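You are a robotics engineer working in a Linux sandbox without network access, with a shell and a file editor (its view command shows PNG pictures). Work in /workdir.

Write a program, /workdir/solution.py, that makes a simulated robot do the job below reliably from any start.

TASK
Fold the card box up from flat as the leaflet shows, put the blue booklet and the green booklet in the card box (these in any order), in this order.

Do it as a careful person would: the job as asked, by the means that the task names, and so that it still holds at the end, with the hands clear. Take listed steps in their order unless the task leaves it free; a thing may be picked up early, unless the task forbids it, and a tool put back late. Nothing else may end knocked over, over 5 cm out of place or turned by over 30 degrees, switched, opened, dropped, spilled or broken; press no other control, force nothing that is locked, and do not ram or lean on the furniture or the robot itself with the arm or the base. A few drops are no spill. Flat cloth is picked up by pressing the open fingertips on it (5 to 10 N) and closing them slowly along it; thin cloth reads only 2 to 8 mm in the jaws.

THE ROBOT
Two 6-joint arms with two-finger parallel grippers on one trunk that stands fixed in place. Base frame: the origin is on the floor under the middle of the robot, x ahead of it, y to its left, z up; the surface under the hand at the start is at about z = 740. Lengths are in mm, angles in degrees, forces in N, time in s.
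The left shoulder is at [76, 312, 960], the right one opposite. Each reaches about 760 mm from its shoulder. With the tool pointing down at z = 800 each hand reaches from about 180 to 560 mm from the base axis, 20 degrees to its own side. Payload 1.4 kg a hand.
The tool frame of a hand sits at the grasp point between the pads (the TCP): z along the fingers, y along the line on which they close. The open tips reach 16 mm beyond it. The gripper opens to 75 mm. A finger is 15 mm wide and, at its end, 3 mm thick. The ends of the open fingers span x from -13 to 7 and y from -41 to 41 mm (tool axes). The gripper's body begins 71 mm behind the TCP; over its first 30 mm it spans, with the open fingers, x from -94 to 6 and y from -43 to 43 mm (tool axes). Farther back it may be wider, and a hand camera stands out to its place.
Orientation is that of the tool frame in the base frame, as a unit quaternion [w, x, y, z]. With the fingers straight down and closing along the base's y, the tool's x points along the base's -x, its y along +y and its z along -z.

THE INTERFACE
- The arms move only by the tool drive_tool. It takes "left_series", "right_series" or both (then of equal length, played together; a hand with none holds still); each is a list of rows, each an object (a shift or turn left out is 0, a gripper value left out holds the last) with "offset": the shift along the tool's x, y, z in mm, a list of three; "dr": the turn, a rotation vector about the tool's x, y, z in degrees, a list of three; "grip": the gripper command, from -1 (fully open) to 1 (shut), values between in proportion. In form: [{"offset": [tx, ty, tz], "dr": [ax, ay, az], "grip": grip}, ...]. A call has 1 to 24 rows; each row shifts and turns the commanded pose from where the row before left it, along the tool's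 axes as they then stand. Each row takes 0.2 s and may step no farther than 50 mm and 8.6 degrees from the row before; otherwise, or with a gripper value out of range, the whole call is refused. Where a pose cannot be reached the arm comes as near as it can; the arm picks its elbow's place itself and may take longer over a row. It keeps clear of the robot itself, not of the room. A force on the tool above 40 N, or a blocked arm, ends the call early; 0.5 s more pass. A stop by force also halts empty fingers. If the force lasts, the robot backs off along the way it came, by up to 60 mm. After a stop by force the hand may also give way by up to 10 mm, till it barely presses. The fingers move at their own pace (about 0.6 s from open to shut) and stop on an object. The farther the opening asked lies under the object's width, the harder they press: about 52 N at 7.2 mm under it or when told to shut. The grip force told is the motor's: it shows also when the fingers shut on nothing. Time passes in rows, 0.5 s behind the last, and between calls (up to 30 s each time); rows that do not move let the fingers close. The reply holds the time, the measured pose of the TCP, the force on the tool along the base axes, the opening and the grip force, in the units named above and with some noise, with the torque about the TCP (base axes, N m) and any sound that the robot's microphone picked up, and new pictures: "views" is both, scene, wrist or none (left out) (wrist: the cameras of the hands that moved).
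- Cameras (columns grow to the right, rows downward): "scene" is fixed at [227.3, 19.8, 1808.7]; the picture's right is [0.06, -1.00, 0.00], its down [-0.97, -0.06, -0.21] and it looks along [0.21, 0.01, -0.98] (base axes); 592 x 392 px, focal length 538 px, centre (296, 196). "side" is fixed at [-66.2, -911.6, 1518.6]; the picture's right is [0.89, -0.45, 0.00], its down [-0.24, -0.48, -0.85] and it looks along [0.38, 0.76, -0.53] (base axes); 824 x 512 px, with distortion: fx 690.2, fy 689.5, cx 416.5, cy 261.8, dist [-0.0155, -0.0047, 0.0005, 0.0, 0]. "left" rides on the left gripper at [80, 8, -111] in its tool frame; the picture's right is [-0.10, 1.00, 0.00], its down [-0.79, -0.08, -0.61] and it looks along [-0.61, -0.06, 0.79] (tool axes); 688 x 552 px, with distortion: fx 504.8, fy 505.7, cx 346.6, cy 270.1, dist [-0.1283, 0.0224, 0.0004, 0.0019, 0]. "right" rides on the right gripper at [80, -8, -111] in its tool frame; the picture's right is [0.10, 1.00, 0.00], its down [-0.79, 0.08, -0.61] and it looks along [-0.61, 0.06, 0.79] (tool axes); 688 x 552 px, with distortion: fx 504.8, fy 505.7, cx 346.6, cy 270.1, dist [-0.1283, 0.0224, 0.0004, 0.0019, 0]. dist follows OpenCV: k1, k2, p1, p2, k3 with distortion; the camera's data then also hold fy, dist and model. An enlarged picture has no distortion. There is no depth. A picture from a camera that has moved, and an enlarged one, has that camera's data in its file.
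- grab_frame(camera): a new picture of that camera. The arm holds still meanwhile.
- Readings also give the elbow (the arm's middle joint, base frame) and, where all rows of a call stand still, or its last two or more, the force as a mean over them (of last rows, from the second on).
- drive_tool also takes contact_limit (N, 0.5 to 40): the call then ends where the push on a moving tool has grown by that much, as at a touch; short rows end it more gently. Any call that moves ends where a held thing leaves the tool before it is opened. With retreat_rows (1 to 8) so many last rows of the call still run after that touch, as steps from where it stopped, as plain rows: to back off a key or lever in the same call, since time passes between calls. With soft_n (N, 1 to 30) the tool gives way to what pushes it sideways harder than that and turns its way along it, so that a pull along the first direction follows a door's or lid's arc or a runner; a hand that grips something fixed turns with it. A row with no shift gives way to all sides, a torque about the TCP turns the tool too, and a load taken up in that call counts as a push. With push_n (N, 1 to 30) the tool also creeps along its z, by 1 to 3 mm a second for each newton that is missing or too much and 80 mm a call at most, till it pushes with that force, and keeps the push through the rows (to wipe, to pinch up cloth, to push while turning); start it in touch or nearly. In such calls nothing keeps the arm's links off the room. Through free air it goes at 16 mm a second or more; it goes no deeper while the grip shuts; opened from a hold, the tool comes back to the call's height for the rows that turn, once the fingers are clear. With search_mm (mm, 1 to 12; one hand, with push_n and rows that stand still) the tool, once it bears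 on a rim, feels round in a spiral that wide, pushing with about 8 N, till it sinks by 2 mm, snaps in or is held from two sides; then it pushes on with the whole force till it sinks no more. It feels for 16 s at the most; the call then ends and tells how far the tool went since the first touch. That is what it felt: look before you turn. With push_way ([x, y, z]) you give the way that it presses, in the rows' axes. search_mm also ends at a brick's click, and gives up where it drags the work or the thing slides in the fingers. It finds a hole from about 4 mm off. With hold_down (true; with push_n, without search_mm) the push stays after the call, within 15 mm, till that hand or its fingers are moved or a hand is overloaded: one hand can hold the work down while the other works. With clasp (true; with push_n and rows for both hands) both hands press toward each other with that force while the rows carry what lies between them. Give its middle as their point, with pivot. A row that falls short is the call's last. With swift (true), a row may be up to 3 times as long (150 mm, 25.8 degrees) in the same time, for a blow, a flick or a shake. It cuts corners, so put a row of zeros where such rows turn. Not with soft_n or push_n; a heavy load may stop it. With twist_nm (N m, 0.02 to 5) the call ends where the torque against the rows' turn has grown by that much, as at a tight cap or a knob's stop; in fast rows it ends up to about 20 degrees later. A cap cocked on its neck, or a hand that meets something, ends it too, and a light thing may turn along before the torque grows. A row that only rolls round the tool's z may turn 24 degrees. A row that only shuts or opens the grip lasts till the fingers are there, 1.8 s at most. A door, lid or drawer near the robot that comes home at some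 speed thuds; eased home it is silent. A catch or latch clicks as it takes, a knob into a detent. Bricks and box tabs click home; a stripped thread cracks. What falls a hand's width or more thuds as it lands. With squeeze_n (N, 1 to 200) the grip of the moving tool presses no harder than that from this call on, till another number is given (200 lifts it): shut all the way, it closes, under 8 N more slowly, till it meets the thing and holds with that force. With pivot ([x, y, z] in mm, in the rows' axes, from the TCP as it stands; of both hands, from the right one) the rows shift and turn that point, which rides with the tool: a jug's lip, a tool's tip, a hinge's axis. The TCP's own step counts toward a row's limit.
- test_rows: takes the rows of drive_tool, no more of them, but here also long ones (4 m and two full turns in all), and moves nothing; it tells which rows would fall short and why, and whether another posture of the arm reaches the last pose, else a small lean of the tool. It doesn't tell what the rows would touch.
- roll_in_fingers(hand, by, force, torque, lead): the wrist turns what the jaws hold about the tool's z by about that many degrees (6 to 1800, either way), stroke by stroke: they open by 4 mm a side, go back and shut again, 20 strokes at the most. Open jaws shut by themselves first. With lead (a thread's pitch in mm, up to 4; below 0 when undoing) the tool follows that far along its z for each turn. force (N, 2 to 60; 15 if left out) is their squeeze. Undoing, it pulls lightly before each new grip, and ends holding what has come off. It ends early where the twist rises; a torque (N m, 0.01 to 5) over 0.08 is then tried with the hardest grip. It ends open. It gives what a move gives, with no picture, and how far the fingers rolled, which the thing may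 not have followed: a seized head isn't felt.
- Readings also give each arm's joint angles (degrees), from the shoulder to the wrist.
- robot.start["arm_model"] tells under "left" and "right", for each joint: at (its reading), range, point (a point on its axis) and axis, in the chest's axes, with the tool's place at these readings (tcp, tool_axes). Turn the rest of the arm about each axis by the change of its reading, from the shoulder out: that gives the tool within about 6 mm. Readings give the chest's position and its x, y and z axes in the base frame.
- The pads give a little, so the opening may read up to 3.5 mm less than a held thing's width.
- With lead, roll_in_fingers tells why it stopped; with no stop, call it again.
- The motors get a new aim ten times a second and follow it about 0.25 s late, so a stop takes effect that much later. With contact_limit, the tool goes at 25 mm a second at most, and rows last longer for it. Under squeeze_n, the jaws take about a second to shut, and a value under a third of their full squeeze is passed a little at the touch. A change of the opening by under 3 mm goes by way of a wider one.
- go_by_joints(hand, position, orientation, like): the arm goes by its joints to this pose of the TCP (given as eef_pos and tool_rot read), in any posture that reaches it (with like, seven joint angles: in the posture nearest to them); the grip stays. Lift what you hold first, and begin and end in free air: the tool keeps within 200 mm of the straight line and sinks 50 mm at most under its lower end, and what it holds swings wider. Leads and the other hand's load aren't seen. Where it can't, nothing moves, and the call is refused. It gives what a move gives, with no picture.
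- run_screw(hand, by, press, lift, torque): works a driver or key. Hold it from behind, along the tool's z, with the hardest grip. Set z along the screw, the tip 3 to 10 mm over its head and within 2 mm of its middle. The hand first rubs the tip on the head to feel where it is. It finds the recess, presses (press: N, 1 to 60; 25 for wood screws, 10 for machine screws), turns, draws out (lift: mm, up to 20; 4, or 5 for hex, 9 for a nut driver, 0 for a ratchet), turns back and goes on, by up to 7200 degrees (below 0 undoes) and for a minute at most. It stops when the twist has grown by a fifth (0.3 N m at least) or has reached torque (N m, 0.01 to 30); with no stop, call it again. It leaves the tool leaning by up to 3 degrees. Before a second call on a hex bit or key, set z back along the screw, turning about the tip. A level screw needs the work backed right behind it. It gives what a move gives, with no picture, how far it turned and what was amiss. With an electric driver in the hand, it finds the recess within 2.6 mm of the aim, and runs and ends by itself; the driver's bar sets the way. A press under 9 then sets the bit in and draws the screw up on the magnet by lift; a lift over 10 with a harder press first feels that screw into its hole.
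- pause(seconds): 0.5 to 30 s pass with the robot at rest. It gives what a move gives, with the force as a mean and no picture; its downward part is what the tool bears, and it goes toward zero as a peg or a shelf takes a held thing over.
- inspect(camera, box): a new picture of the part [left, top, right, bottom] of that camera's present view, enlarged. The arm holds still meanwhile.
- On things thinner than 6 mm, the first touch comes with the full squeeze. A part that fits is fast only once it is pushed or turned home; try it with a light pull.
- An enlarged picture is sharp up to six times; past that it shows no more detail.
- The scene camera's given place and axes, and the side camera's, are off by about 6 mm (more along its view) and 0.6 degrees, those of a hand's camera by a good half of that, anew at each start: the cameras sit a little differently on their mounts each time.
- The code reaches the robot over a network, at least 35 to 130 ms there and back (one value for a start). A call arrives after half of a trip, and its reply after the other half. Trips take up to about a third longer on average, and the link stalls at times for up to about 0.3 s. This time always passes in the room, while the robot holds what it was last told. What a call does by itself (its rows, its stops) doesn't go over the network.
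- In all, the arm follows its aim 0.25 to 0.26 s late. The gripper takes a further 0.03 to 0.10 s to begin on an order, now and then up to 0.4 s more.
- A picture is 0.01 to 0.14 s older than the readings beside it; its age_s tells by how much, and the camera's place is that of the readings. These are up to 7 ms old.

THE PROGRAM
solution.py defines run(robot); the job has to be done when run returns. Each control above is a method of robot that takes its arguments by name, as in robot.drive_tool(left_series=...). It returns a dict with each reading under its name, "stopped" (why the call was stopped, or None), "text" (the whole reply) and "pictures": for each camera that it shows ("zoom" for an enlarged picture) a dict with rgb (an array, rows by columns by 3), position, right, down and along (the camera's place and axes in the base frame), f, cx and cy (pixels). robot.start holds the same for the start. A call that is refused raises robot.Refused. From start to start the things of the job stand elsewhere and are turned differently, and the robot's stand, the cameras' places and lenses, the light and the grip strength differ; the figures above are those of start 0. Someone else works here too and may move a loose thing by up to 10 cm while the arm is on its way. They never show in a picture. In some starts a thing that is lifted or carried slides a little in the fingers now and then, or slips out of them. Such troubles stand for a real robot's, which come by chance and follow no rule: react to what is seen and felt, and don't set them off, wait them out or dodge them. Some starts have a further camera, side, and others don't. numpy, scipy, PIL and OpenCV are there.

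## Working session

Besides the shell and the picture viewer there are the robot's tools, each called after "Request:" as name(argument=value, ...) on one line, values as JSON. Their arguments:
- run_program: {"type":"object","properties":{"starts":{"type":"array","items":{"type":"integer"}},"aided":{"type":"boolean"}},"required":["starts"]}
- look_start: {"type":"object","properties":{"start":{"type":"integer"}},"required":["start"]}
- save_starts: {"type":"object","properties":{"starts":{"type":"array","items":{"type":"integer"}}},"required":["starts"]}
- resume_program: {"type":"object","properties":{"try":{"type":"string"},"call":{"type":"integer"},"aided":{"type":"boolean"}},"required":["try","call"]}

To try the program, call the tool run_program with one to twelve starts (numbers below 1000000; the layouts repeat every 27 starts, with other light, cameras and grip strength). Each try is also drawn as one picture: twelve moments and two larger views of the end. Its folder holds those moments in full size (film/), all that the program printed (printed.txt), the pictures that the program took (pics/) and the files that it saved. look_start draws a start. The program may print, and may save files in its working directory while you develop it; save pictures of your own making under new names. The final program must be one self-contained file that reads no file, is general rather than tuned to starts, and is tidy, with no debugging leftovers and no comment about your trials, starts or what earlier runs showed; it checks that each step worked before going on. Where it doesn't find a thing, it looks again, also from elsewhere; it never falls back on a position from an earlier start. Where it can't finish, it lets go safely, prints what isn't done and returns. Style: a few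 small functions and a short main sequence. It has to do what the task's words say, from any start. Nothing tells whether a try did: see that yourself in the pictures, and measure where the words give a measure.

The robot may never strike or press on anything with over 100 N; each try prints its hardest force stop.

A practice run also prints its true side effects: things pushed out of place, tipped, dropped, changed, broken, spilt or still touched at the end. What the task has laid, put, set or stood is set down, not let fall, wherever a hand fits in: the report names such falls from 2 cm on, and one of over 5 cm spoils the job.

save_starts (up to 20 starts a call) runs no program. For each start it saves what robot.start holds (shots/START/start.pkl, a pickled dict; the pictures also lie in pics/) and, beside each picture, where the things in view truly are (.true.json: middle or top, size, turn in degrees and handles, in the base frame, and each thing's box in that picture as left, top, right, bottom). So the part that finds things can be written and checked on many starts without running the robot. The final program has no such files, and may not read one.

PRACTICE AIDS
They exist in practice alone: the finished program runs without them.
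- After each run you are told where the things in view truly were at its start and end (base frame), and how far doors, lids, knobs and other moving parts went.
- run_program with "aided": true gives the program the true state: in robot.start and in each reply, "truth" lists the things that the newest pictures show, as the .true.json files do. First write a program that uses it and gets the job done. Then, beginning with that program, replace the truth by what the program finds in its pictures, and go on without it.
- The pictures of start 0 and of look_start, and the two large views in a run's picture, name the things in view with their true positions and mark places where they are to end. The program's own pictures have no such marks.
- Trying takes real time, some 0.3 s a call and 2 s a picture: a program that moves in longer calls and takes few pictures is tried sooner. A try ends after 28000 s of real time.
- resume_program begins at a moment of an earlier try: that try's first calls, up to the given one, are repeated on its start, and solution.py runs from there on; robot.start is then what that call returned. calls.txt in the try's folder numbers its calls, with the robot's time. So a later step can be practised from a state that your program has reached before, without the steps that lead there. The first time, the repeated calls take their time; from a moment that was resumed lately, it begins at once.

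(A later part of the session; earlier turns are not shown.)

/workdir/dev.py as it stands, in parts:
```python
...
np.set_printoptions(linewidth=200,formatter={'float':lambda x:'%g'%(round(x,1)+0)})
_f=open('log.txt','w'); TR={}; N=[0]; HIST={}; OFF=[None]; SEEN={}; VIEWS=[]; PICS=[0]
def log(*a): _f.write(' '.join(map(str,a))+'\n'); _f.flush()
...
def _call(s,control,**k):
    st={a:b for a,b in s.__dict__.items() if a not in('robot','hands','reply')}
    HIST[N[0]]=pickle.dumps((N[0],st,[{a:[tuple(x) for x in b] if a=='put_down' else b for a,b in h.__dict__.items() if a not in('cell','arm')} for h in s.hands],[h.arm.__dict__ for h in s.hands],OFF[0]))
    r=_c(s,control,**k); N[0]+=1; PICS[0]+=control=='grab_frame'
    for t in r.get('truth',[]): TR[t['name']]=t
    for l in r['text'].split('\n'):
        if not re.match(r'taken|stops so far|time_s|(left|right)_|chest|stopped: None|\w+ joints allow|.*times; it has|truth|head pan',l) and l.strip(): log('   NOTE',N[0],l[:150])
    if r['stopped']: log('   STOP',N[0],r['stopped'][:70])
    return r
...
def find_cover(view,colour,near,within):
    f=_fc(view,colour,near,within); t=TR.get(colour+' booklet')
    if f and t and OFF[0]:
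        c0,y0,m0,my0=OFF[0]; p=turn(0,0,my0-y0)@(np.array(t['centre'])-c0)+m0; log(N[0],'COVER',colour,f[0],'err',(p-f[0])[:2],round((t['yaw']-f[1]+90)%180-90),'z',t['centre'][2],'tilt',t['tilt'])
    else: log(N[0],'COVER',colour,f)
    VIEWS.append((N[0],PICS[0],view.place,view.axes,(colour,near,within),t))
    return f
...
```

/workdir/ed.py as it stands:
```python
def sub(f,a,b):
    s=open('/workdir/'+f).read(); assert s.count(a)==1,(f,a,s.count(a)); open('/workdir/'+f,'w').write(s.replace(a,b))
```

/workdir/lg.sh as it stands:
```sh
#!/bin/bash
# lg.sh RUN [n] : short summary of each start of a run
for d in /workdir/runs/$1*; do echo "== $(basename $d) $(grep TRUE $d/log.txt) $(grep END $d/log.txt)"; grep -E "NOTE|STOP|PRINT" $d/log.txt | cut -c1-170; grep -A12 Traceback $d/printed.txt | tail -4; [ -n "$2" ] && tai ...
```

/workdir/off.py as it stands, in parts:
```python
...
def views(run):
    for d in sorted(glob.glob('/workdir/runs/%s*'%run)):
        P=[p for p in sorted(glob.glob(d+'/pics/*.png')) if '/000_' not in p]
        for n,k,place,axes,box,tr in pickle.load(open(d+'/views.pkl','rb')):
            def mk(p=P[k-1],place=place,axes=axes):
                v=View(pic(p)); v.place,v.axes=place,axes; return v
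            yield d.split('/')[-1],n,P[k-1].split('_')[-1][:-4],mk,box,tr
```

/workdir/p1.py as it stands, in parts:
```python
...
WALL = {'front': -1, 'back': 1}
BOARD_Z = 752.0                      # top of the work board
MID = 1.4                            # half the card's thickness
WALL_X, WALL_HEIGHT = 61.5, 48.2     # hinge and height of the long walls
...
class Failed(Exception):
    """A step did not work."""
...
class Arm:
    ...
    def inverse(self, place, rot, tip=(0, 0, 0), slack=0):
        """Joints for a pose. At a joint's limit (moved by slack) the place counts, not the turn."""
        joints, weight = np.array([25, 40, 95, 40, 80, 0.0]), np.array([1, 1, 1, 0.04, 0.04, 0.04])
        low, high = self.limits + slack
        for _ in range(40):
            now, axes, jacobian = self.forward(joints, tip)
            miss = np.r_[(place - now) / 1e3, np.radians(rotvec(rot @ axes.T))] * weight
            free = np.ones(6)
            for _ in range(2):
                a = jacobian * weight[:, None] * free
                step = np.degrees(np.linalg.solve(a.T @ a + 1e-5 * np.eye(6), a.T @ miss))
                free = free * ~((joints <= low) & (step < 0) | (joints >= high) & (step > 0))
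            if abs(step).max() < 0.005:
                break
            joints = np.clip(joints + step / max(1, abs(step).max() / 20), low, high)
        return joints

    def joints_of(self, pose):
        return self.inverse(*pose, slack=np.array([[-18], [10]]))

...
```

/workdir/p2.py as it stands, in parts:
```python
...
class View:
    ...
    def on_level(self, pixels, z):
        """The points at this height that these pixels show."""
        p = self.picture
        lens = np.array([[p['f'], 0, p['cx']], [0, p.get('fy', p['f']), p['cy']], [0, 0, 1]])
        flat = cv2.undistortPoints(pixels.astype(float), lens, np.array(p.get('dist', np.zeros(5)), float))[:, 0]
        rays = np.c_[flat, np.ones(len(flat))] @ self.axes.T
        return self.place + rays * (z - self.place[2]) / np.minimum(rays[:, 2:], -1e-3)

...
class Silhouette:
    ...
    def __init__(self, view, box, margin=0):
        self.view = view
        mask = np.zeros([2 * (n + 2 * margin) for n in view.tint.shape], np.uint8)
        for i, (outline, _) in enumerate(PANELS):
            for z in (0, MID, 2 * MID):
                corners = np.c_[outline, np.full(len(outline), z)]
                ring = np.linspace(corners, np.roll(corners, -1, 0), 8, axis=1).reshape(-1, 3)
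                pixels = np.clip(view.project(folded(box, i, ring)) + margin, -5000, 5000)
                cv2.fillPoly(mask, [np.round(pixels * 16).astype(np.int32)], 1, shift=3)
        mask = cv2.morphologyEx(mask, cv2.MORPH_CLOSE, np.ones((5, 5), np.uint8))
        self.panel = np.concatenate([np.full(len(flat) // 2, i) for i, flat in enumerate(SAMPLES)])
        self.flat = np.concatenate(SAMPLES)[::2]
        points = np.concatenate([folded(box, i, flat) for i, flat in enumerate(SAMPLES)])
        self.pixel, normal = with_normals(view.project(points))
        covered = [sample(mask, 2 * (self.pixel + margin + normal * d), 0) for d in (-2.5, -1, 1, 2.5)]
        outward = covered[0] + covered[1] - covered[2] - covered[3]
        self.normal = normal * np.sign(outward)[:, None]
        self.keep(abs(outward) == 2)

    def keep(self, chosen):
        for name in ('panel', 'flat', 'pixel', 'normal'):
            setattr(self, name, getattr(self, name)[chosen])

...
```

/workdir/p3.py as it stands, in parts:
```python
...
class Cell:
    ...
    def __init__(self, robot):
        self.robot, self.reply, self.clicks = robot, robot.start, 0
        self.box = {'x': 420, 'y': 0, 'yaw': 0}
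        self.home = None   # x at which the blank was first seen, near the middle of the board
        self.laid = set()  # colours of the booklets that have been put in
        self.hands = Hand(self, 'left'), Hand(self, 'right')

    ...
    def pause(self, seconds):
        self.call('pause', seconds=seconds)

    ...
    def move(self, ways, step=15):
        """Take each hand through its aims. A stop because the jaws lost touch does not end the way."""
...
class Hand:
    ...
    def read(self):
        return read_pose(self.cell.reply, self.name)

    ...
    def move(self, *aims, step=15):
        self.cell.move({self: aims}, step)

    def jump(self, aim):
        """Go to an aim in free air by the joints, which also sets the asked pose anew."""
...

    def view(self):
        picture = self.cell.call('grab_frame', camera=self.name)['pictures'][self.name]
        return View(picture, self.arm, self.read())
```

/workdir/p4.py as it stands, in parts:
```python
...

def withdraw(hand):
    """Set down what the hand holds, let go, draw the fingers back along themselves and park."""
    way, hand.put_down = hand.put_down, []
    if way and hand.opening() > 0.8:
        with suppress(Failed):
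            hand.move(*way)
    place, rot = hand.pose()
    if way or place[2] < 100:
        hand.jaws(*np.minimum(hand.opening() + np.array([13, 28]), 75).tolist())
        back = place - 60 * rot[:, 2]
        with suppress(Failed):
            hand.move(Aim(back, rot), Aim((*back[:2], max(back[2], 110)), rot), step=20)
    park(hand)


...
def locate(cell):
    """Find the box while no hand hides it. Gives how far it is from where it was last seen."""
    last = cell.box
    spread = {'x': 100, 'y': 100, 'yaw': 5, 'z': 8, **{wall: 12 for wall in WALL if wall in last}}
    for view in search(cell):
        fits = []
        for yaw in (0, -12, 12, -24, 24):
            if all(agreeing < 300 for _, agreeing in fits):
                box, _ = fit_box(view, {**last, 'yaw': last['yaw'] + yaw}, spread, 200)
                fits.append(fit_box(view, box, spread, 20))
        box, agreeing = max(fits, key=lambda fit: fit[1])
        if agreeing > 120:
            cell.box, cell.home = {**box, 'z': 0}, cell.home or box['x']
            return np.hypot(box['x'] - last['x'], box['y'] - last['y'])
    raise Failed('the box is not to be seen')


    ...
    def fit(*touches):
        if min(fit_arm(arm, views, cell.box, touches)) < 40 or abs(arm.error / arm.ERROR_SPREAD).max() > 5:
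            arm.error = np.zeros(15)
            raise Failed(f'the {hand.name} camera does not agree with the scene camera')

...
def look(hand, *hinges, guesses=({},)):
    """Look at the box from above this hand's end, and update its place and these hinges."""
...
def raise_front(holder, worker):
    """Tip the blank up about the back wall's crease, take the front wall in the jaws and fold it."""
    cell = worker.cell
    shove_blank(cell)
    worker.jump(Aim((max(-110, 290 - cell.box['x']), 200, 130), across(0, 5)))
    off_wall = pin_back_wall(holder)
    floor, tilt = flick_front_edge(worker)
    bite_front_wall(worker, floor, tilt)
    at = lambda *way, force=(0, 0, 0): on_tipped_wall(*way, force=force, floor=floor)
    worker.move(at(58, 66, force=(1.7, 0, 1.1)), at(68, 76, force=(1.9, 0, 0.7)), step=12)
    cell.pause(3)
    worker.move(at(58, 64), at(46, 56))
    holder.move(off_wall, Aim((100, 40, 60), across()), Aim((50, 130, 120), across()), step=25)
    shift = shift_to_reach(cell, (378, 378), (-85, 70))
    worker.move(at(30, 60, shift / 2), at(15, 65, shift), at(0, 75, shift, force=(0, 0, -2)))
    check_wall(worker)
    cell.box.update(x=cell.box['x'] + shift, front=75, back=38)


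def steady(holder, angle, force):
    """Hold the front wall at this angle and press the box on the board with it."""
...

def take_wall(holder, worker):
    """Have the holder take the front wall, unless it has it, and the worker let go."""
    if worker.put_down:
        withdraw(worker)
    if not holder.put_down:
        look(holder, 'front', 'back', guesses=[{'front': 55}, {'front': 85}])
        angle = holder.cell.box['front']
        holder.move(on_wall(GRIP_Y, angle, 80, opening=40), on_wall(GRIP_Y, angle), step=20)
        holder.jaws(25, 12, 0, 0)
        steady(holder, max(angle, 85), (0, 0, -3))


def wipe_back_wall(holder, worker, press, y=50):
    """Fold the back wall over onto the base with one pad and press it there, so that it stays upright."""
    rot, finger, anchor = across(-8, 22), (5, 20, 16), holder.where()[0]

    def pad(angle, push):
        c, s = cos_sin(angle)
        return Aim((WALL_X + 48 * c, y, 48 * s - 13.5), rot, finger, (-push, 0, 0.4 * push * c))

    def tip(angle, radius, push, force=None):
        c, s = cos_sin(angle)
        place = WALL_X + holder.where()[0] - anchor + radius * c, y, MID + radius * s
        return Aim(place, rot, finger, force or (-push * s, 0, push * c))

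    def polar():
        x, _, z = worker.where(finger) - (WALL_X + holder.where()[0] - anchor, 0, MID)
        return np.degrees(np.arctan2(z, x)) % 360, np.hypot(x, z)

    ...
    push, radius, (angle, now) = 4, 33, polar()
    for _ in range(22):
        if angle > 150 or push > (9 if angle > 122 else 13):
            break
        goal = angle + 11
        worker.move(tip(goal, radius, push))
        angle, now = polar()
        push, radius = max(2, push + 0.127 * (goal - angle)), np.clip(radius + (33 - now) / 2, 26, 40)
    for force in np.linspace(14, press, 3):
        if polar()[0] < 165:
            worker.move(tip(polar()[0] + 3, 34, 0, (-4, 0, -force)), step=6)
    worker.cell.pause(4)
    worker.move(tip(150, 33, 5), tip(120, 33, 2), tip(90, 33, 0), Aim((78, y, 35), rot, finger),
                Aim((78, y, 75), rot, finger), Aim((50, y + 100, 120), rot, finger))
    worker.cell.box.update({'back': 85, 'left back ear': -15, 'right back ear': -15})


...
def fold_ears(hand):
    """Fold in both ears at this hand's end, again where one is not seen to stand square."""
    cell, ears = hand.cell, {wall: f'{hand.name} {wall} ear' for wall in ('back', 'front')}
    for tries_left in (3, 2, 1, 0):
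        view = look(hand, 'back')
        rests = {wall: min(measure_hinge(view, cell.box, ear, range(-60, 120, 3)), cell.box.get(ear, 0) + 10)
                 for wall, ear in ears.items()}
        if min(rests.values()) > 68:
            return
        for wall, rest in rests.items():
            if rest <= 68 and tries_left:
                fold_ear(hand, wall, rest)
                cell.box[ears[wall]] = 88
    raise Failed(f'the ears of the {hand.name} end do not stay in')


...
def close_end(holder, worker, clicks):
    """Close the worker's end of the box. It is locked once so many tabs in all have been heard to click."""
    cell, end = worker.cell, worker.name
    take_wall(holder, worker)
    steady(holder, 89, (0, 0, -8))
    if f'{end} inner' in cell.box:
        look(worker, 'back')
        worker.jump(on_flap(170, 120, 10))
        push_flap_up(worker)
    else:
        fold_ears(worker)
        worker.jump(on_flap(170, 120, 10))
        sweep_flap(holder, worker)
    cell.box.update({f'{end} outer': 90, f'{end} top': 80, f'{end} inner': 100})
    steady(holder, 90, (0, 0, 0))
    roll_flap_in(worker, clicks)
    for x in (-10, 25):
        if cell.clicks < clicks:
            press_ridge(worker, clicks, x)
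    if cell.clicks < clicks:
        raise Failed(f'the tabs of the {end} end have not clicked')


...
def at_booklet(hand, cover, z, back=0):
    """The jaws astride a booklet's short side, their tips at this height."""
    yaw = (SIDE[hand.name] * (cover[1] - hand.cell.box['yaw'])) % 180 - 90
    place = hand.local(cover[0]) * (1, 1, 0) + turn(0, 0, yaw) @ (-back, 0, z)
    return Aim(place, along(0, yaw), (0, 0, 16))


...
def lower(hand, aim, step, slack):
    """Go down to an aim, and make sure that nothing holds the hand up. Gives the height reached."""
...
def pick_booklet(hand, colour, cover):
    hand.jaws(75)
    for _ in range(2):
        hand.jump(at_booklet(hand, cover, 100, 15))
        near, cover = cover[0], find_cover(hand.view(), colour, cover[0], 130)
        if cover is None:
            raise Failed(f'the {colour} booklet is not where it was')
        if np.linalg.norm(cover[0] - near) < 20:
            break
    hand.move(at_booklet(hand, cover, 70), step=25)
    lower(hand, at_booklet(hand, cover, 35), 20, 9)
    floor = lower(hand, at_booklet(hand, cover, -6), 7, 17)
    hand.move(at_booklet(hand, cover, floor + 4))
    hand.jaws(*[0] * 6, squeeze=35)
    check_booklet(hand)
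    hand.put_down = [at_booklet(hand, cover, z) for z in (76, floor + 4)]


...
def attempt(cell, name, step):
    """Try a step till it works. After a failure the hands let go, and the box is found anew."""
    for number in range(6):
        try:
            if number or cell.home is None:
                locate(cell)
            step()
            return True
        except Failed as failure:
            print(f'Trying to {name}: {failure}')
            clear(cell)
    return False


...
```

```bash
cd /workdir; python3 - <<'E'
from ed import sub
sub('p3.py',"""    def view(self):
""","""    def view(self):
        self.cell.pause(0.5)  # a picture is older than its readings, so the arm has to be at rest
""")
sub('p3.py',"""        self.box = {'x': 420, 'y': 0, 'yaw': 0}
        self.home = None   # x at which the blank was first seen, near the middle of the board
""","""        self.box = {'x': 420, 'y': 0, 'yaw': 0}
""")
sub('p2.py',"""        self.keep(abs(outward) == 2)
""","""        behind = view.on_level(self.pixel[:, None], BOARD_Z)[:, 0]
        self.keep((abs(outward) == 2) & (behind < box.get('home', np.inf) + BOARD_END - 5))
""")
sub('p1.py',"""MID = 1.4 ""","""BOARD_END = 140.0                    # its far edge, from the x at which the blank lay at first ('home')
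MID = 1.4 """)
s=open('p4.py').read()
s=s.replace("cell.home is None","'home' not in cell.box").replace("cell.box, cell.home = {**box, 'z': 0}, cell.home or box['x']","cell.box = {'home': box['x'], **box, 'z': 0}").replace("cell.home","cell.box['home']")
open('p4.py','w').write(s)
sub('p4.py',"""    last = cell.box
    spread = {'x': 100, 'y': 100, 'yaw': 5, 'z': 8, **{wall: 12 for wall in WALL if wall in last}}
""","""    last, spread = cell.box, {'x': 100, 'y': 100, 'yaw': 5, 'z': 8}
""")
sub('p4.py',"agreeing < 300","agreeing < 230")
sub('p4.py',"""            withdraw(hand)


def search""","""            withdraw(hand)
    if 'front' in cell.box and 'left inner' not in cell.box:
        cell.box['front'] = 56  # no end holds it yet, so it has sprung back


def search""")
sub('p4.py',"""    box, agreeing = max(fits, key=lambda fit: fit[1])
    if agreeing < 50:""","""    box, agreeing = max(fits, key=lambda fit: fit[1] + 10 * (fit is fits[0]))
    if agreeing < 50:""")
sub('p4.py',"""        look(holder, 'front', 'back', guesses=[{'front': 55}, {'front': 85}])""","""        look(holder, 'front', guesses=[{}, {'front': 56}, {'front': 85}])""")
sub('p4.py',"(-85, 70))","(-85, 62))")
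sub('p4.py',"def wipe_back_wall(holder, worker, press, y=50):","def wipe_back_wall(holder, worker, y=50):")
sub('p4.py',"""    for force in np.linspace(14, press, 3):
        if polar()[0] < 165:
            worker.move(tip(polar()[0] + 3, 34, 0, (-4, 0, -force)), step=6)
    worker.cell.pause(4)
""","""    for force in (14, 19, 23, 26, 29):
        if angle < 157:  # folded further, it would lean in and jam its ears
            worker.move(tip(angle + 3, 34, 0, (-4, 0, -force)), step=6)
            angle, _ = polar()
    worker.cell.pause(4)
""")
sub('p4.py',"""    worker.cell.box.update({'back': 85, 'left back ear': -15, 'right back ear': -15})
""","""    if angle < 150:
        raise Failed('the back wall did not go over')
""")
sub('p4.py',"""    take_wall(holder, worker)
    steady(holder, 98, (0, 0, -3))
    holder.cell.pause(2)
    guesses = [{'back': angle} for angle in (38, 62, 85)]
    look(worker, 'front', 'back', guesses=guesses)
    steady(holder, 65, (2, 0, -12))
    for press in (26, 30, 34):
        wipe_back_wall(holder, worker, press)
        look(worker, 'front', 'back', 'left back ear', 'right back ear', guesses=guesses)
        if worker.cell.box['back'] > 82:
            return
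    raise Failed('the back wall does not stay up')
""","""    cell = worker.cell
    take_wall(holder, worker)
    steady(holder, 98, (0, 0, -3))
    cell.pause(2)
    look(worker, 'front', 'back', guesses=[{}, {'back': 62}, {'back': 85}])
    steady(holder, 65, (2, 0, -12))
    wipe_back_wall(holder, worker)
    upright = {'back': 89, 'left back ear': -20, 'right back ear': -20}
    look(worker, 'front', 'back', guesses=[upright, {'back': 62}, {'back': 38}])
    if cell.box['back'] < 76:
        raise Failed('the back wall does not stay up')
    cell.box.update(upright)
""")
sub('p4.py',"view = look(hand, 'back')","view = look(hand)")
sub('p4.py',"        look(worker, 'back')\n","        look(worker)\n")
sub('p4.py',"""    for _ in range(2):
        hand.jump(at_booklet(hand, cover, 100, 15))
        near, cover = cover[0], find_cover(hand.view(), colour, cover[0], 130)
        if cover is None:
            raise Failed(f'the {colour} booklet is not where it was')
        if np.linalg.norm(cover[0] - near) < 20:
            break
    hand.move(at_booklet(hand, cover, 70), step=25)
    lower(hand, at_booklet(hand, cover, 35), 20, 9)
    floor = lower(hand, at_booklet(hand, cover, -6), 7, 17)
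""","""    hand.jump(at_booklet(hand, cover, 100, 15))
    for _ in range(2):
        cover = find_cover(hand.view(), colour, cover[0], 130)
        if cover is None:
            raise Failed(f'the {colour} booklet is not where it was')
        hand.move(at_booklet(hand, cover, 64), step=20)
    lower(hand, at_booklet(hand, cover, 35), 15, 9)
    floor = lower(hand, at_booklet(hand, cover, -10), 7, 21)
""")
sub('dev.py',"""    HIST[N[0]]=pickle.dumps((N[0],st,[{a:[tuple(x) for x in b] if a=='put_down' else b for""","""    HIST[N[0]]=pickle.dumps((N[0],st,[{a:[tuple(x) for x in b] if a=='put_down' else ASKED.get(h.name,b) if a=='asked' else b for""")
sub('dev.py',"    for t in r.get('truth',[]): TR","    ASKED.update({h.name:h.asked for h in s.hands})\n    for t in r.get('truth',[]): TR")
sub('dev.py',"PICS=[0]","PICS=[0]; ASKED={}")
E
./mk.sh
```

```text
(no output)
```

Request:
run_program(starts=[7,5,17,8], aided=true)

```text
start 7: the program ran to its end; ended at 390 s after 256 calls; force stops 0; side effects: none; picture: runs/066_start7/film.png
truly, at the start (base frame, mm): card box middle [312.0, 24.0, 753.0], turned -91.0 degrees; blue booklet middle [364.0, 361.0, 763.0], turned -62.0 degrees; card box inside top [316.0, 24.0, 755.0], turned -91.0 degrees; green booklet middle [286.0, -313.0, 763.0], turned 176.0 degrees; card box right inner wall middle [311.0, -148.0, 753.0], turned to 0.0 degrees (shut 90.0, open 0.0); card box right wall top middle [311.0, -121.0, 753.0], turned to 0.0 degrees (shut 90.0, open 0.0); card box right outer wall middle [311.0, -94.0, 753.0], turned to 0.0 degrees (shut 90.0, open 0.0); card box right front ear middle [227.0, -92.0, 753.0], turned to 0.0 degrees (shut 90.0, open 0.0); card box right back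 ear middle [395.0, -94.0, 753.0], turned to 0.0 degrees (shut 90.0, open 0.0); blue work board middle [302.0, 24.0, 746.0], turned -91.0 degrees; card box front wall middle [227.0, 25.0, 753.0], turned to 0.0 degrees (shut 90.0, open 0.0); card box back wall middle [398.0, 23.0, 753.0], turned to 0.0 degrees (shut 90.0, open 0.0); leaflet middle [579.0, -60.0, 873.0], turned -93.0 degrees; card box left outer wall middle [313.0, 141.0, 753.0], turned to 0.0 degrees (shut 90.0, open 0.0); card box left front ear middle [229.0, 141.0, 753.0], turned to 0.0 degrees (shut 90.0, open 0.0); card box left back ear middle [398.0, 140.0, 753.0], turned to 0.0 degrees (shut 90.0, open 0.0)
truly, at the end (base frame, mm): card box middle [393.0, 23.0, 753.0], turned -92.0 degrees; blue booklet middle [392.0, 59.0, 766.0], turned -92.0 degrees; card box inside top [397.0, 23.0, 755.0], turned -92.0 degrees; green booklet middle [391.0, -14.0, 766.0], turned 88.0 degrees; blue paste cloth middle [482.0, -620.0, 767.0], its own corners [[543.0, -620.0, 755.0], [502.0, -696.0, 746.0], [551.0, -654.0, 746.0], [442.0, -529.0, 741.0]], 20% lying open; rag tray middle [587.0, -632.0, 747.0], turned -90.0 degrees; card box left wall top middle [395.0, 114.0, 802.0], turned to 81.0 degrees (shut 90.0, open 0.0); card box left front ear middle [361.0, 114.0, 777.0], turned to 89.5 degrees (shut 90.0, open 0.0); card box left outer wall middle [396.0, 117.0, 778.0], turned to 89.5 degrees (shut 90.0, open 0.0); card box left inner wall middle [395.0, 110.0, 779.0], turned to 98.0 degrees (shut 90.0, open 0.0); card box left back ear middle [431.0, 112.0, 777.0], turned to 89.5 degrees (shut 90.0, open 0.0)
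truly, parts that move: card box right inner wall turns from 90 (shut) to 0 (open) degrees: 0 at the start, 0 to 106.1 on the way, 96.6 at the end; card box right wall top turns from 90 (shut) to 0 (open) degrees: 0 at the start, -0.1 to 99.5 on the way, 82.5 at the end; card box right outer wall turns from 90 (shut) to 0 (open) degrees: 0 at the start, 0 to 90.6 on the way, 89.4 at the end; card box right front ear turns from 90 (shut) to 0 (open) degrees: 0 at the start, 0 to 157.8 on the way, 89.5 at the end; card box right back ear turns from 90 (shut) to 0 (open) degrees: 0 at the start, -28.2 to 157.8 on the way, 89.5 at the end; card box front wall turns from 90 (shut) to 0 (open) degrees: 0 at the start, 0 to 94.7 on the way, 89.2 at the end; card box back wall turns from 90 (shut) to 0 (open) degrees: 0 at the start, 0 to 148.8 on the way, 87.7 at the end; card box left outer wall turns from 90 (shut) to 0 (open) degrees: 0 at the start, 0 to 90.6 on the way, 89.5 at the end

start 5: the program ran to its end; ended at 395 s after 256 calls; force stops 1, the hardest at 40 N; side effects: none; picture: runs/066_start5/film.png
truly, at the start (base frame, mm): card box middle [512.0, 23.0, 753.0], turned -90.0 degrees; blue booklet middle [590.0, 303.0, 763.0], turned -4.0 degrees; card box inside top [516.0, 23.0, 755.0], turned -90.0 degrees; green booklet middle [467.0, -241.0, 763.0], turned -26.0 degrees; card box right front ear middle [428.0, -94.0, 753.0], turned to 0.0 degrees (shut 90.0, open 0.0); card box front wall middle [426.0, 23.0, 753.0], turned to 0.0 degrees (shut 90.0, open 0.0); card box right outer wall middle [512.0, -95.0, 753.0], turned to 0.0 degrees (shut 90.0, open 0.0); card box right wall top middle [512.0, -122.0, 753.0],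 turned to 0.0 degrees (shut 90.0, open 0.0); card box right inner wall middle [512.0, -149.0, 753.0], turned to 0.0 degrees (shut 90.0, open 0.0); blue work board middle [502.0, 23.0, 746.0], turned -90.0 degrees; card box left front ear middle [428.0, 140.0, 753.0], turned to 0.0 degrees (shut 90.0, open 0.0); card box right back ear middle [596.0, -94.0, 753.0], turned to 0.0 degrees (shut 90.0, open 0.0); card box left outer wall middle [512.0, 140.0, 753.0], turned to 0.0 degrees (shut 90.0, open 0.0); card box back wall middle [598.0, 23.0, 753.0], turned to 0.0 degrees (shut 90.0, open 0.0); card box left wall top middle [512.0, 168.0, 753.0], turned to 0.0 degrees (shut 90.0, open 0.0); card box left inner wall middle [512.0, 195.0, 753.0], turned to 0.0 degrees (shut 90.0, open 0.0)
truly, at the end (base frame, mm): card box middle [452.0, 25.0, 753.0], turned -90.0 degrees; blue booklet middle [449.0, 65.0, 766.0], turned -90.0 degrees; card box inside top [456.0, 25.0, 755.0], turned -90.0 degrees; green booklet middle [455.0, -11.0, 766.0], turned -90.0 degrees; card box left front ear middle [417.0, 115.0, 776.0], turned to 89.5 degrees (shut 90.0, open 0.0); card box left wall top middle [451.0, 115.0, 802.0], turned to 81.3 degrees (shut 90.0, open 0.0); card box left outer wall middle [451.0, 118.0, 778.0], turned to 89.5 degrees (shut 90.0, open 0.0)
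truly, parts that move: card box right front ear turns from 90 (shut) to 0 (open) degrees: 0 at the start, 0 to 156.3 on the way, 89.5 at the end; card box front wall turns from 90 (shut) to 0 (open) degrees: 0 at the start, 0 to 94.8 on the way, 90 at the end; card box right outer wall turns from 90 (shut) to 0 (open) degrees: 0 at the start, 0 to 90.6 on the way, 89.5 at the end; card box right wall top turns from 90 (shut) to 0 (open) degrees: 0 at the start, 0 to 99.6 on the way, 79.6 at the end; card box right inner wall turns from 90 (shut) to 0 (open) degrees: 0 at the start, 0 to 104.9 on the way, 99.4 at the end; card box left front ear turns from 90 (shut) to 0 (open) degrees: 0 at the start, 0 to 155.7 on the way, 89.5 at the end; card box right back ear turns from 90 (shut) to 0 (open) degrees: 0 at the start, -74.8 to 159.6 on the way, 89.5 at the end; card box left outer wall turns from 90 (shut) to 0 (open) degrees: 0 at the start, 0 to 90.6 on the way, 89.5 at the end

start 17: the program ran to its end; ended at 393 s after 247 calls; force stops 0; side effects: none; picture: runs/066_start17/film.png
truly, at the start (base frame, mm): card box middle [367.0, 65.0, 753.0], turned -91.0 degrees; blue booklet middle [442.0, 369.0, 763.0], turned 94.0 degrees; card box inside top [371.0, 64.0, 755.0], turned -91.0 degrees; green booklet middle [431.0, -265.0, 763.0], turned -131.0 degrees; card box right front ear middle [280.0, -51.0, 753.0], turned to 0.0 degrees (shut 90.0, open 0.0); card box right wall top middle [364.0, -80.0, 753.0], turned to 0.0 degrees (shut 90.0, open 0.0); card box right outer wall middle [365.0, -53.0, 753.0], turned to 0.0 degrees (shut 90.0, open 0.0); card box right inner wall middle [364.0, -107.0, 753.0], turned to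 0.0 degrees (shut 90.0, open 0.0); card box left inner wall middle [369.0, 236.0, 753.0], turned to 0.0 degrees (shut 90.0, open 0.0); card box left wall top middle [369.0, 209.0, 753.0], turned to 0.0 degrees (shut 90.0, open 0.0); card box front wall middle [281.0, 66.0, 753.0], turned to 0.0 degrees (shut 90.0, open 0.0); card box left front ear middle [284.0, 183.0, 753.0], turned to 0.0 degrees (shut 90.0, open 0.0); card box left outer wall middle [369.0, 182.0, 753.0], turned to 0.0 degrees (shut 90.0, open 0.0); blue work board middle [357.0, 65.0, 746.0], turned -91.0 degrees; card box right back ear middle [449.0, -54.0, 753.0], turned to 0.0 degrees (shut 90.0, open 0.0); card box left back ear middle [453.0, 180.0, 753.0], turned to 0.0 degrees (shut 90.0, open 0.0)
truly, at the end (base frame, mm): card box middle [403.0, 65.0, 753.0], turned -89.0 degrees; blue booklet middle [404.0, 100.0, 766.0], turned 91.0 degrees; card box inside top [407.0, 65.0, 755.0], turned -89.0 degrees; green booklet middle [404.0, 27.0, 766.0], turned -89.0 degrees; blue paste cloth middle [532.0, -570.0, 767.0], its own corners [[594.0, -570.0, 755.0], [552.0, -646.0, 746.0], [601.0, -604.0, 746.0], [492.0, -479.0, 741.0]], 20% lying open; card box left wall top middle [401.0, 155.0, 802.0], turned to 80.6 degrees (shut 90.0, open 0.0); card box left front ear middle [366.0, 154.0, 777.0], turned to 89.5 degrees (shut 90.0, open 0.0); card box left outer wall middle [401.0, 158.0, 778.0], turned to 89.5 degrees (shut 90.0, open 0.0); card box left inner wall middle [401.0, 151.0, 779.0], turned to 98.4 degrees (shut 90.0, open 0.0); card box left back ear middle [436.0, 155.0, 776.0], turned to 89.5 degrees (shut 90.0, open 0.0); rag tray middle [637.0, -582.0, 747.0], turned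 -90.0 degrees
truly, parts that move: card box right front ear turns from 90 (shut) to 0 (open) degrees: 0 at the start, 0 to 159.6 on the way, 89.5 at the end; card box right wall top turns from 90 (shut) to 0 (open) degrees: 0 at the start, 0 to 99.6 on the way, 81.1 at the end; card box right outer wall turns from 90 (shut) to 0 (open) degrees: 0 at the start, 0 to 90.6 on the way, 89.5 at the end; card box right inner wall turns from 90 (shut) to 0 (open) degrees: 0 at the start, 0 to 109.5 on the way, 98 at the end; card box left inner wall turns from 90 (shut) to 0 (open) degrees: 0 at the start, 0 to 109.8 on the way, 98.4 at the end; card box left wall top turns from 90 (shut) to 0 (open) degrees: 0 at the start, 0 to 98.9 on the way, 80.6 at the end; card box front wall turns from 90 (shut) to 0 (open) degrees: 0 at the start, 0 to 95 on the way, 89.5 at the end; card box left front ear turns from 90 (shut) to 0 (open) degrees: 0 at the start, 0 to 159.6 on the way, 89.5 at the end

start 8: the program ran to its end; ended at 603 s after 405 calls; force stops 0; side effects: none; picture: runs/066_start8/film.png
truly, at the start (base frame, mm): card box middle [416.0, 20.0, 753.0], turned -89.0 degrees; blue booklet middle [438.0, 284.0, 763.0], turned -76.0 degrees; card box inside top [420.0, 20.0, 755.0], turned -89.0 degrees; green booklet middle [320.0, -234.0, 763.0], turned 131.0 degrees; card box right front ear middle [333.0, -98.0, 753.0], turned to 0.0 degrees (shut 90.0, open 0.0); card box front wall middle [330.0, 19.0, 753.0], turned to 0.0 degrees (shut 90.0, open 0.0); card box right outer wall middle [418.0, -97.0, 753.0], turned to 0.0 degrees (shut 90.0, open 0.0); card box right wall top middle [418.0, -125.0, 753.0], turned to 0.0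 degrees (shut 90.0, open 0.0); card box right inner wall middle [418.0, -152.0, 753.0], turned to 0.0 degrees (shut 90.0, open 0.0); blue work board middle [406.0, 20.0, 746.0], turned -89.0 degrees; card box left front ear middle [330.0, 136.0, 753.0], turned to 0.0 degrees (shut 90.0, open 0.0); card box right back ear middle [502.0, -95.0, 753.0], turned to 0.0 degrees (shut 90.0, open 0.0); card box back wall middle [501.0, 21.0, 753.0], turned to 0.0 degrees (shut 90.0, open 0.0); card box left outer wall middle [414.0, 138.0, 753.0], turned to 0.0 degrees (shut 90.0, open 0.0); card box left wall top middle [414.0, 165.0, 753.0], turned to 0.0 degrees (shut 90.0, open 0.0); card box left inner wall middle [413.0, 192.0, 753.0], turned to 0.0 degrees (shut 90.0, open 0.0)
truly, at the end (base frame, mm): card box middle [448.0, 31.0, 753.0], turned -93.0 degrees; blue booklet middle [438.0, 284.0, 763.0], turned -76.0 degrees; card box inside top [452.0, 31.0, 755.0], turned -93.0 degrees; green booklet middle [320.0, -233.0, 763.0], turned 131.0 degrees; blue paste cloth middle [582.0, -620.0, 767.0], its own corners [[643.0, -620.0, 755.0], [602.0, -696.0, 746.0], [651.0, -654.0, 746.0], [542.0, -529.0, 741.0]], 20% lying open; card box left front ear middle [416.0, 123.0, 779.0], turned to 89.5 degrees (shut 90.0, open 0.0); card box left wall top middle [453.0, 121.0, 802.0], turned to 80.5 degrees (shut 90.0, open 0.0); card box left outer wall middle [453.0, 124.0, 778.0], turned to 89.5 degrees (shut 90.0, open 0.0); card box left inner wall middle [453.0, 117.0, 779.0], turned to 98.6 degrees (shut 90.0, open 0.0)
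truly, parts that move: card box right front ear turns from 90 (shut) to 0 (open) degrees: 0 at the start, 0 to 158.6 on the way, 88.2 at the end; card box front wall turns from 90 (shut) to 0 (open) degrees: 0 at the start, 0 to 95.3 on the way, 83.8 at the end; card box right outer wall turns from 90 (shut) to 0 (open) degrees: 0 at the start, 0 to 92.5 on the way, 51 at the end; card box right wall top turns from 90 (shut) to 0 (open) degrees: 0 at the start, -41.8 to 39 on the way, -20.3 at the end; card box right inner wall turns from 90 (shut) to 0 (open) degrees: 0 at the start, -140 to 12.3 on the way, -83.7 at the end; card box left front ear turns from 90 (shut) to 0 (open) degrees: 0 at the start, 0 to 156.6 on the way, 89.5 at the end; card box right back ear turns from 90 (shut) to 0 (open) degrees: 0 at the start, -26.7 to 159.2 on the way, 88.2 at the end; card box back wall turns from 90 (shut) to 0 (open) degrees: 0 at the start, 0 to 148 on the way, 91.6 at the end
Trying to close the right end: the tabs of the right end have not clicked
Trying to close the right end: the tabs of the right end have not clicked
Trying to close the right end: the tabs of the right end have not clicked
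Trying to close the right end: the tabs of the right end have not clicked
Trying to close the right end: the box is not where it was
Trying to close the right end: the box is not where it was
Not done: close the right end, put the blue booklet in, put the green booklet in
```

```bash
cd /workdir; ./lg.sh 066 | grep -v "NOTE.*stopped" | cut -c1-150; awk '$1>=148 && $1<=192' runs/066_start8/log.txt | grep -v -E "look:|park" | cut -c1-125
```

```text
== 066_start17 TRUE [367 65 753] END 247  [1 35 13] [1 -38 13]
   NOTE 137 heard: click, click
   NOTE 192 heard: click, click
== 066_start5 TRUE [512 23 753] END 256  [-3 40 13] [3 -36 13]
   NOTE 147 heard: click, click
   STOP 148 stopped in row 1 (left hand): the force on the tool passed its limit a
   NOTE 201 heard: click, click
== 066_start7 TRUE [312 24 753] END 256  [-1 36 13] [-2 -37 13]
   NOTE 146 heard: click, click
   NOTE 201 heard: click, click
== 066_start8 TRUE [416 20 753] END 405 row51 rwt-20 riw-83 [-10 253 10] [-128 -264 10]
   NOTE 136 heard: click, click
PRINT Trying to close the right end: the tabs of the right end have not clicked
   STOP 234 stopped in row 3 (right hand): the held thing left the tool; the comma
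   STOP 236 stopped in row 3 (right hand): the held thing left the tool; the comma
PRINT Trying to close the right end: the tabs of the right end have not clicked
PRINT Trying to close the right end: the tabs of the right end have not clicked
PRINT Trying to close the right end: the tabs of the right end have not clicked
PRINT Trying to close the right end: the box is not where it was
PRINT Trying to close the right end: the box is not where it was
PRINT Not done: close the right end, put the blue booklet in, put the green booklet in
148 take_wall:8 l op2.1  box[-1.2 -2 0.2]
149 steady:4 l [-63 32 22] e [0 1 -1] op2.1  box[-1.2 -2 -0.8]
150 steady:4 l [-63 32 21] e [-2 0 -2] op2.1 fw87 box[-1.2 -2 -0.8]
154 FIT n [114]  [424.1 17.3 -1] box[-1 0.9 -0.3]
154 HINGE right back ear -12 / -10.1
154 HINGE right front ear -3 / 0.0
155 fold_ear:13 r [100 112 23] e [0 0 3] op55.6  box[-1 0.9 -0.3]
156 fold_ear:14 r [58 66 22] e [-2 4 0] op55.6 rbe131 box[-1 0.9 -0.3]
157 fold_ear:15 r op15.0 rbe159 box[-1 0.9 -0.3]
159 fold_ear:17 r [47 64 75] e [-3 2 -5] op44.6 rbe87 box[-1 0.9 -0.3]
160 fold_ear:13 r [-84 123 24] e [5 0 4] op55.6  box[-1 0.9 -0.3]
161 fold_ear:14 r [-59 64 23] e [1 2 1] op55.6 rfe132 box[-1 1.9 -0.3]
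162 fold_ear:15 r op15.2 rfe158 box[0 1.9 -0.3]
164 fold_ear:17 r [-51 65 77] e [-1 3 -3] op44.9 rfe88 box[0 1.9 -0.3]
168 FIT n [133]  [423.8 16.9 -0.7] box[0.3 2.3 -0.6]
168 HINGE right back ear 87 / 87.7
168 HINGE right front ear 90 / 88.1
169 close_end:11 r [-25 171 119] e [0 1 -1] op74.7  box[0.3 2.3 -0.6]
170 sweep_fla:3 r [-26 216 35] e [-1 0 -1] op0.3  box[0.3 2.3 -0.6]
171 sweep_fla:4 l [-73 36 78] e [-3 2 -3] op2.1 fw83 box[-8.7 3.4 -0.6] t17
172 sweep_fla:6 r [-24 181 25] e [1 1 -3] op0.3  box[-8.7 3.4 -0.6] t17
173 sweep_fla:7 l [-68 40 18] e [-4 5 -5] op2.1 row12 rwt5 riw5 box[-4.7 6.4 -0.6] t2
173 sweep_fla:7 r [-24 174 29] e [1 1 0] op0.3  box[-4.7 6.4 -0.6] t2
174 sweep_fla:10 r [-24 135 70] e [1 0 -2] op0.3 row46 rwt8 riw7 box[-4.7 7.4 -0.6] t2
175 sweep_fla:13 r [-25 132 73] e [0 -3 1] op50.4 row55 rwt5 riw4 box[-4.7 1.2 -0.6] t2
176 sweep_fla:14 r [-25 94 82] e [0 -2 -1] op50.4 row83 box[-4.7 2.2 -0.6]
177 steady:4 l [-65 40 17] e [-4 4 -5] op2.1 fw88 row80 box[-3.7 6.2 -0.6] t2
178 sweep_fla:16 r [-24 78 81] e [1 0 -1] op50.3 rfe90 row90 rwt7 rbe90 box[-3.7 7.2 -0.6] t2
179 sweep_fla:17 r [-23 66 72] e [2 1 1] op50.5 rwt20 riw12 box[-2.6 13.2 -0.6]
180 steady:4 l [-62 53 18] e [-1 8 -5] op2.1 rwt12 riw5 box[-1.6 20.2 -0.6]
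181 roll_flap:6 r [-23 95 32] e [2 -1 -1] op42.6  box[-1.6 24.2 -0.6]
182 roll_flap:6 r [-27 98 23] e [-2 2 -10] op34.5 row86 rwt6 box[-1.6 23.2 -0.6]
183 roll_flap:6 r [-32 106 8] e [-7 10 -25] op27.3 rfe88 row65 rbe87 box[-1.6 23.2 -0.6]
184 roll_flap:6 r [-34 108 1] e [-9 12 -29] op23.9 row59 box[-1.6 23.2 -0.6]
186 roll_flap:8 r [-29 108 21] e [-4 12 -5] op38.2 rfe90 row90 rwt9 riw3 rbe90 box[1.4 26.2 0.4]
187 roll_flap:10 r [-27 96 25] e [-2 13 -1] op25.5 rwt17 riw7 box[1.4 27.2 0.4]
188 roll_flap:11 r [-27 96 25] e [-2 9 -1] op25.6  box[1.4 27.2 0.4]
189 roll_flap:12 r op0.0 rwt15 box[1.4 27.2 0.4]
190 roll_flap:15 r [-23 92 16] e [2 2 -5] op0.0 rwt27 riw12 box[1.4 27.2 0.4]
191 roll_flap:15 r [-23 93 16] e [2 3 0] op0.0 rwt39 box[1.4 28.2 0.4]
192 roll_flap:16 r op21.5 rwt34 riw2 rbe91 box[1.4 28.2 0.4]
```

```bash
cd /workdir; awk '$1>=193 && $1<=245' runs/066_start8/log.txt | grep -E "riw|rwt|row|FIT" | cut -c1-115 | head -30; echo; awk '$1>=128 && $1<=149' runs/066_start5/log.txt | cut -c1-115; grep -h "sweep_fla:7" runs/066_start{7,17,5}/log.txt | cut -c1-110
```

```text
193 roll_flap:17 r [-25 92 96] e [0 4 -4] op22.2 row76 rwt18 rbe88 box[1.4 26.2 0.4]
195 press_rid:4 r [-6 84 72] e [4 -2 10] op0.0 row83 rwt23 box[1.4 26.2 0.4]
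196 press_rid:7 r [-9 92 43] e [1 6 -9] op0.0 rwt16 box[0.4 25.2 0.4]
197 press_rid:7 r [-19 104 16] e [-9 18 -36] op0.0 row51 box[0.4 25.2 0.4]
200 press_rid:8 r [-10 91 98] e [0 5 -7] op0.0 row79 rwt18 box[1.4 20.2 0.4] t2
201 press_rid:3 r [23 86 106] e [-2 0 1] op0.0 rwt20 riw3 box[2.4 20.2 0.4] t2
202 press_rid:4 r [27 84 71] e [2 -2 9] op0.0 row87 box[2.4 21.2 0.4]
203 press_rid:7 r [26 90 47] e [1 4 -5] op0.0 rwt16 box[1.4 23.2 0.4]
204 press_rid:7 r [15 105 12] e [-10 19 -40] op0.0 row51 box[1.4 23.2 0.4]
207 press_rid:8 r [26 90 97] e [1 4 -8] op0.0 row80 rwt18 box[4.4 20.2 0.4] t2
208 withdraw:8 r op28.0 row76 box[4.4 20.2 0.4] t2
209 withdraw:11 r [21 121 126] e [0 1 -4] op28.0 row51 rwt16 box[4.4 20.2 0.4] t2
215 FIT n [252, 266]  [421.2 38 -1.1] box[0 1.3 -0.1]
219 FIT n [86, 45, 86] front 85.2/84.0 [422 40.7 -1.1] box[-0.8 -1.4 -0.2]
227 FIT n [80]  [425.3 37 -2.2] box[-1.2 2.3 -0.1]
230 push_flap:3 r [-25 93 36] e [0 -4 4] op55.1 row85 rwt11 box[-1.2 2.3 -0.1]
231 steady:4 l [-60 36 25] e [2 -1 2] op1.9 row83 box[2.8 3.3 -0.1]
232 roll_flap:6 r [-23 96 31] e [2 0 -2] op41.9 row75 box[3.8 5.3 -0.1]
233 roll_flap:6 r [-28 101 17] e [-3 5 -16] op34.0 row51 box[3.8 6.3 -0.1]
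235 roll_flap:6 r [-28 98 19] e [-3 2 -14] op27.8 row63 rwt9 box[4.8 5.3 -0.1]
237 roll_flap:6 r [-26 95 20] e [-1 -1 -10] op25.2 row70 rwt-5 box[4.8 7.3 -0.1]
239 roll_flap:8 r [-26 95 22] e [-1 -1 -4] op38.2 row81 rwt7 riw3 box[4.8 7.3 -0.1]
240 roll_flap:10 r [-25 83 38] e [0 0 12] op26.3 rwt18 riw9 box[4.8 7.3 -0.1]
241 roll_flap:11 r [-25 85 37] e [0 -2 11] op26.3 row78 box[4.8 7.3 -0.1]
242 roll_flap:12 r op5.6 row90 rwt6 riw3 rbe90 box[5.8 7.3 -0.1]
243 roll_flap:15 r [-25 84 40] e [0 -6 0] op6.3 rwt9 box[5.8 7.3 -0.1]
244 roll_flap:15 r [-23 81 40] e [2 -9 0] op8.2 rwt14 riw5 box[6.9 9.3 0.9]
245 roll_flap:16 r op22.5 row81 rwt23 riw11 rbe88 box[6.9 9.3 -0.1]

128 sweep_fla:6 l [-25 182 25] e [0 2 -3] op0.0 low1 box[-5.7 -8.9 -0.3] t20
129 sweep_fla:7 r [-64 30 28] e [0 2 6] op2.0 fw83 low11 lwt9 liw8 box[1.3 -6 -0.3]
129 sweep_fla:7 l [-22 177 27] e [3 4 -2] op0.0  box[1.3 -6 -0.3]
130 sweep_fla:10 l [-24 136 70] e [1 1 -2] op0.0 low47 box[1.3 -6 -0.3]
131 sweep_fla:13 l [-25 134 73] e [0 -1 1] op49.7 low54 lwt6 liw5 box[1.3 -4 -0.3]
132 sweep_fla:14 l [-25 93 84] e [0 -3 1] op49.7 lfe88 low82 lbe89 box[1.3 -4 -0.3]
133 steady:4 r [-61 28 28] e [0 0 6] op2.0 fw89 box[1.3 -4 -0.3]
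134 sweep_fla:16 l [-25 76 83] e [0 -2 1] op49.7 lfe90 low90 lwt10 liw8 box[1.3 -4 -0.3]
135 sweep_fla:17 l [-25 64 76] e [0 -1 5] op49.9 lwt27 liw13 box[1.3 -4 -0.3]
136 steady:4 r [-59 28 30] e [2 0 8] op2.0  box[1.3 -4 -0.3]
137 roll_flap:6 l [-24 89 38] e [1 -7 5] op41.9 lwt41 box[1.3 -4 -0.3]
138 roll_flap:6 l [-24 87 39] e [1 -9 6] op34.4 lwt45 liw11 box[1.3 -4 -0.3]
139 roll_flap:6 l [-24 88 36] e [1 -8 3] op27.9 lwt57 box[1.3 -5 -0.3]
140 roll_flap:6 l [-24 90 26] e [1 -6 -4] op24.1 lwt99 box[1.3 -5 -0.3]
142 roll_flap:8 l [-27 90 29] e [-2 -6 3] op38.6 liw14 box[1.3 -4 -0.3]
143 roll_flap:10 l [-25 76 26] e [0 -7 0] op25.7 liw57 box[1.3 -4 -0.3]
144 roll_flap:11 l [-25 78 27] e [0 -9 1] op25.7  box[1.3 -4 -0.3]
145 roll_flap:12 l op8.5 lwt72 liw107 box[1.3 -4 -0.3]
146 roll_flap:15 l [-24 82 26] e [1 -8 -1] op9.4 lwt76 liw104 box[2.3 -5 -0.3]
147 roll_flap:15 l [-20 80 26] e [5 -10 0] op11.4 lwt81 liw99 box[5.3 -7 -1.3]
148 roll_flap:16 l op26.3  box[5.3 -7 -1.3]
149 roll_flap:17 l [-24 89 95] e [1 1 -5] op26.3 liw97 box[5.3 -7 -1.3]
128 sweep_fla:7 r [-67 34 25] e [-3 6 3] op1.9 fw83 low11 liw8 lwt9 box[-1.5 -6.6 0.4]
128 sweep_fla:7 l [-21 178 27] e [4 5 -2] op0.0  box[-1.5 -6.6 0.4]
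183 sweep_fla:7 l [-68 40 21] e [-4 1 -1] op2.1 riw6 rwt7 row18 box[-5.4 2.9 -0.8]
183 sweep_fla:7 r [-24 173 30] e [1 0 1] op0.0  box[-5.4 2.9 -0.8]
119 sweep_fla:7 r [-65 38 24] e [-1 3 2] op2.0 liw7 lwt8 fw83 low13 box[-0.8 -6.5 0.2]
119 sweep_fla:7 l [-22 176 27] e [3 3 -2] op0.0  box[-0.8 -6.5 0.2]
174 sweep_fla:7 l [-66 39 22] e [-2 1 0] op2.1 rwt8 row18 riw7 box[-2.4 1.4 -0.4]
174 sweep_fla:7 r [-24 173 30] e [1 0 1] op0.3  box[-2.4 1.4 -0.4]
129 sweep_fla:7 r [-64 30 28] e [0 2 6] op2.0 fw83 low11 lwt9 liw8 box[1.3 -6 -0.3]
129 sweep_fla:7 l [-22 177 27] e [3 4 -2] op0.0  box[1.3 -6 -0.3]
184 sweep_fla:7 l [-66 38 23] e [-3 0 0] op1.9 row18 rwt8 riw7 box[-3.1 2.6 -0.4]
184 sweep_fla:7 r [-25 173 29] e [0 0 0] op0.0  box[-3.1 2.6 -0.4]
```

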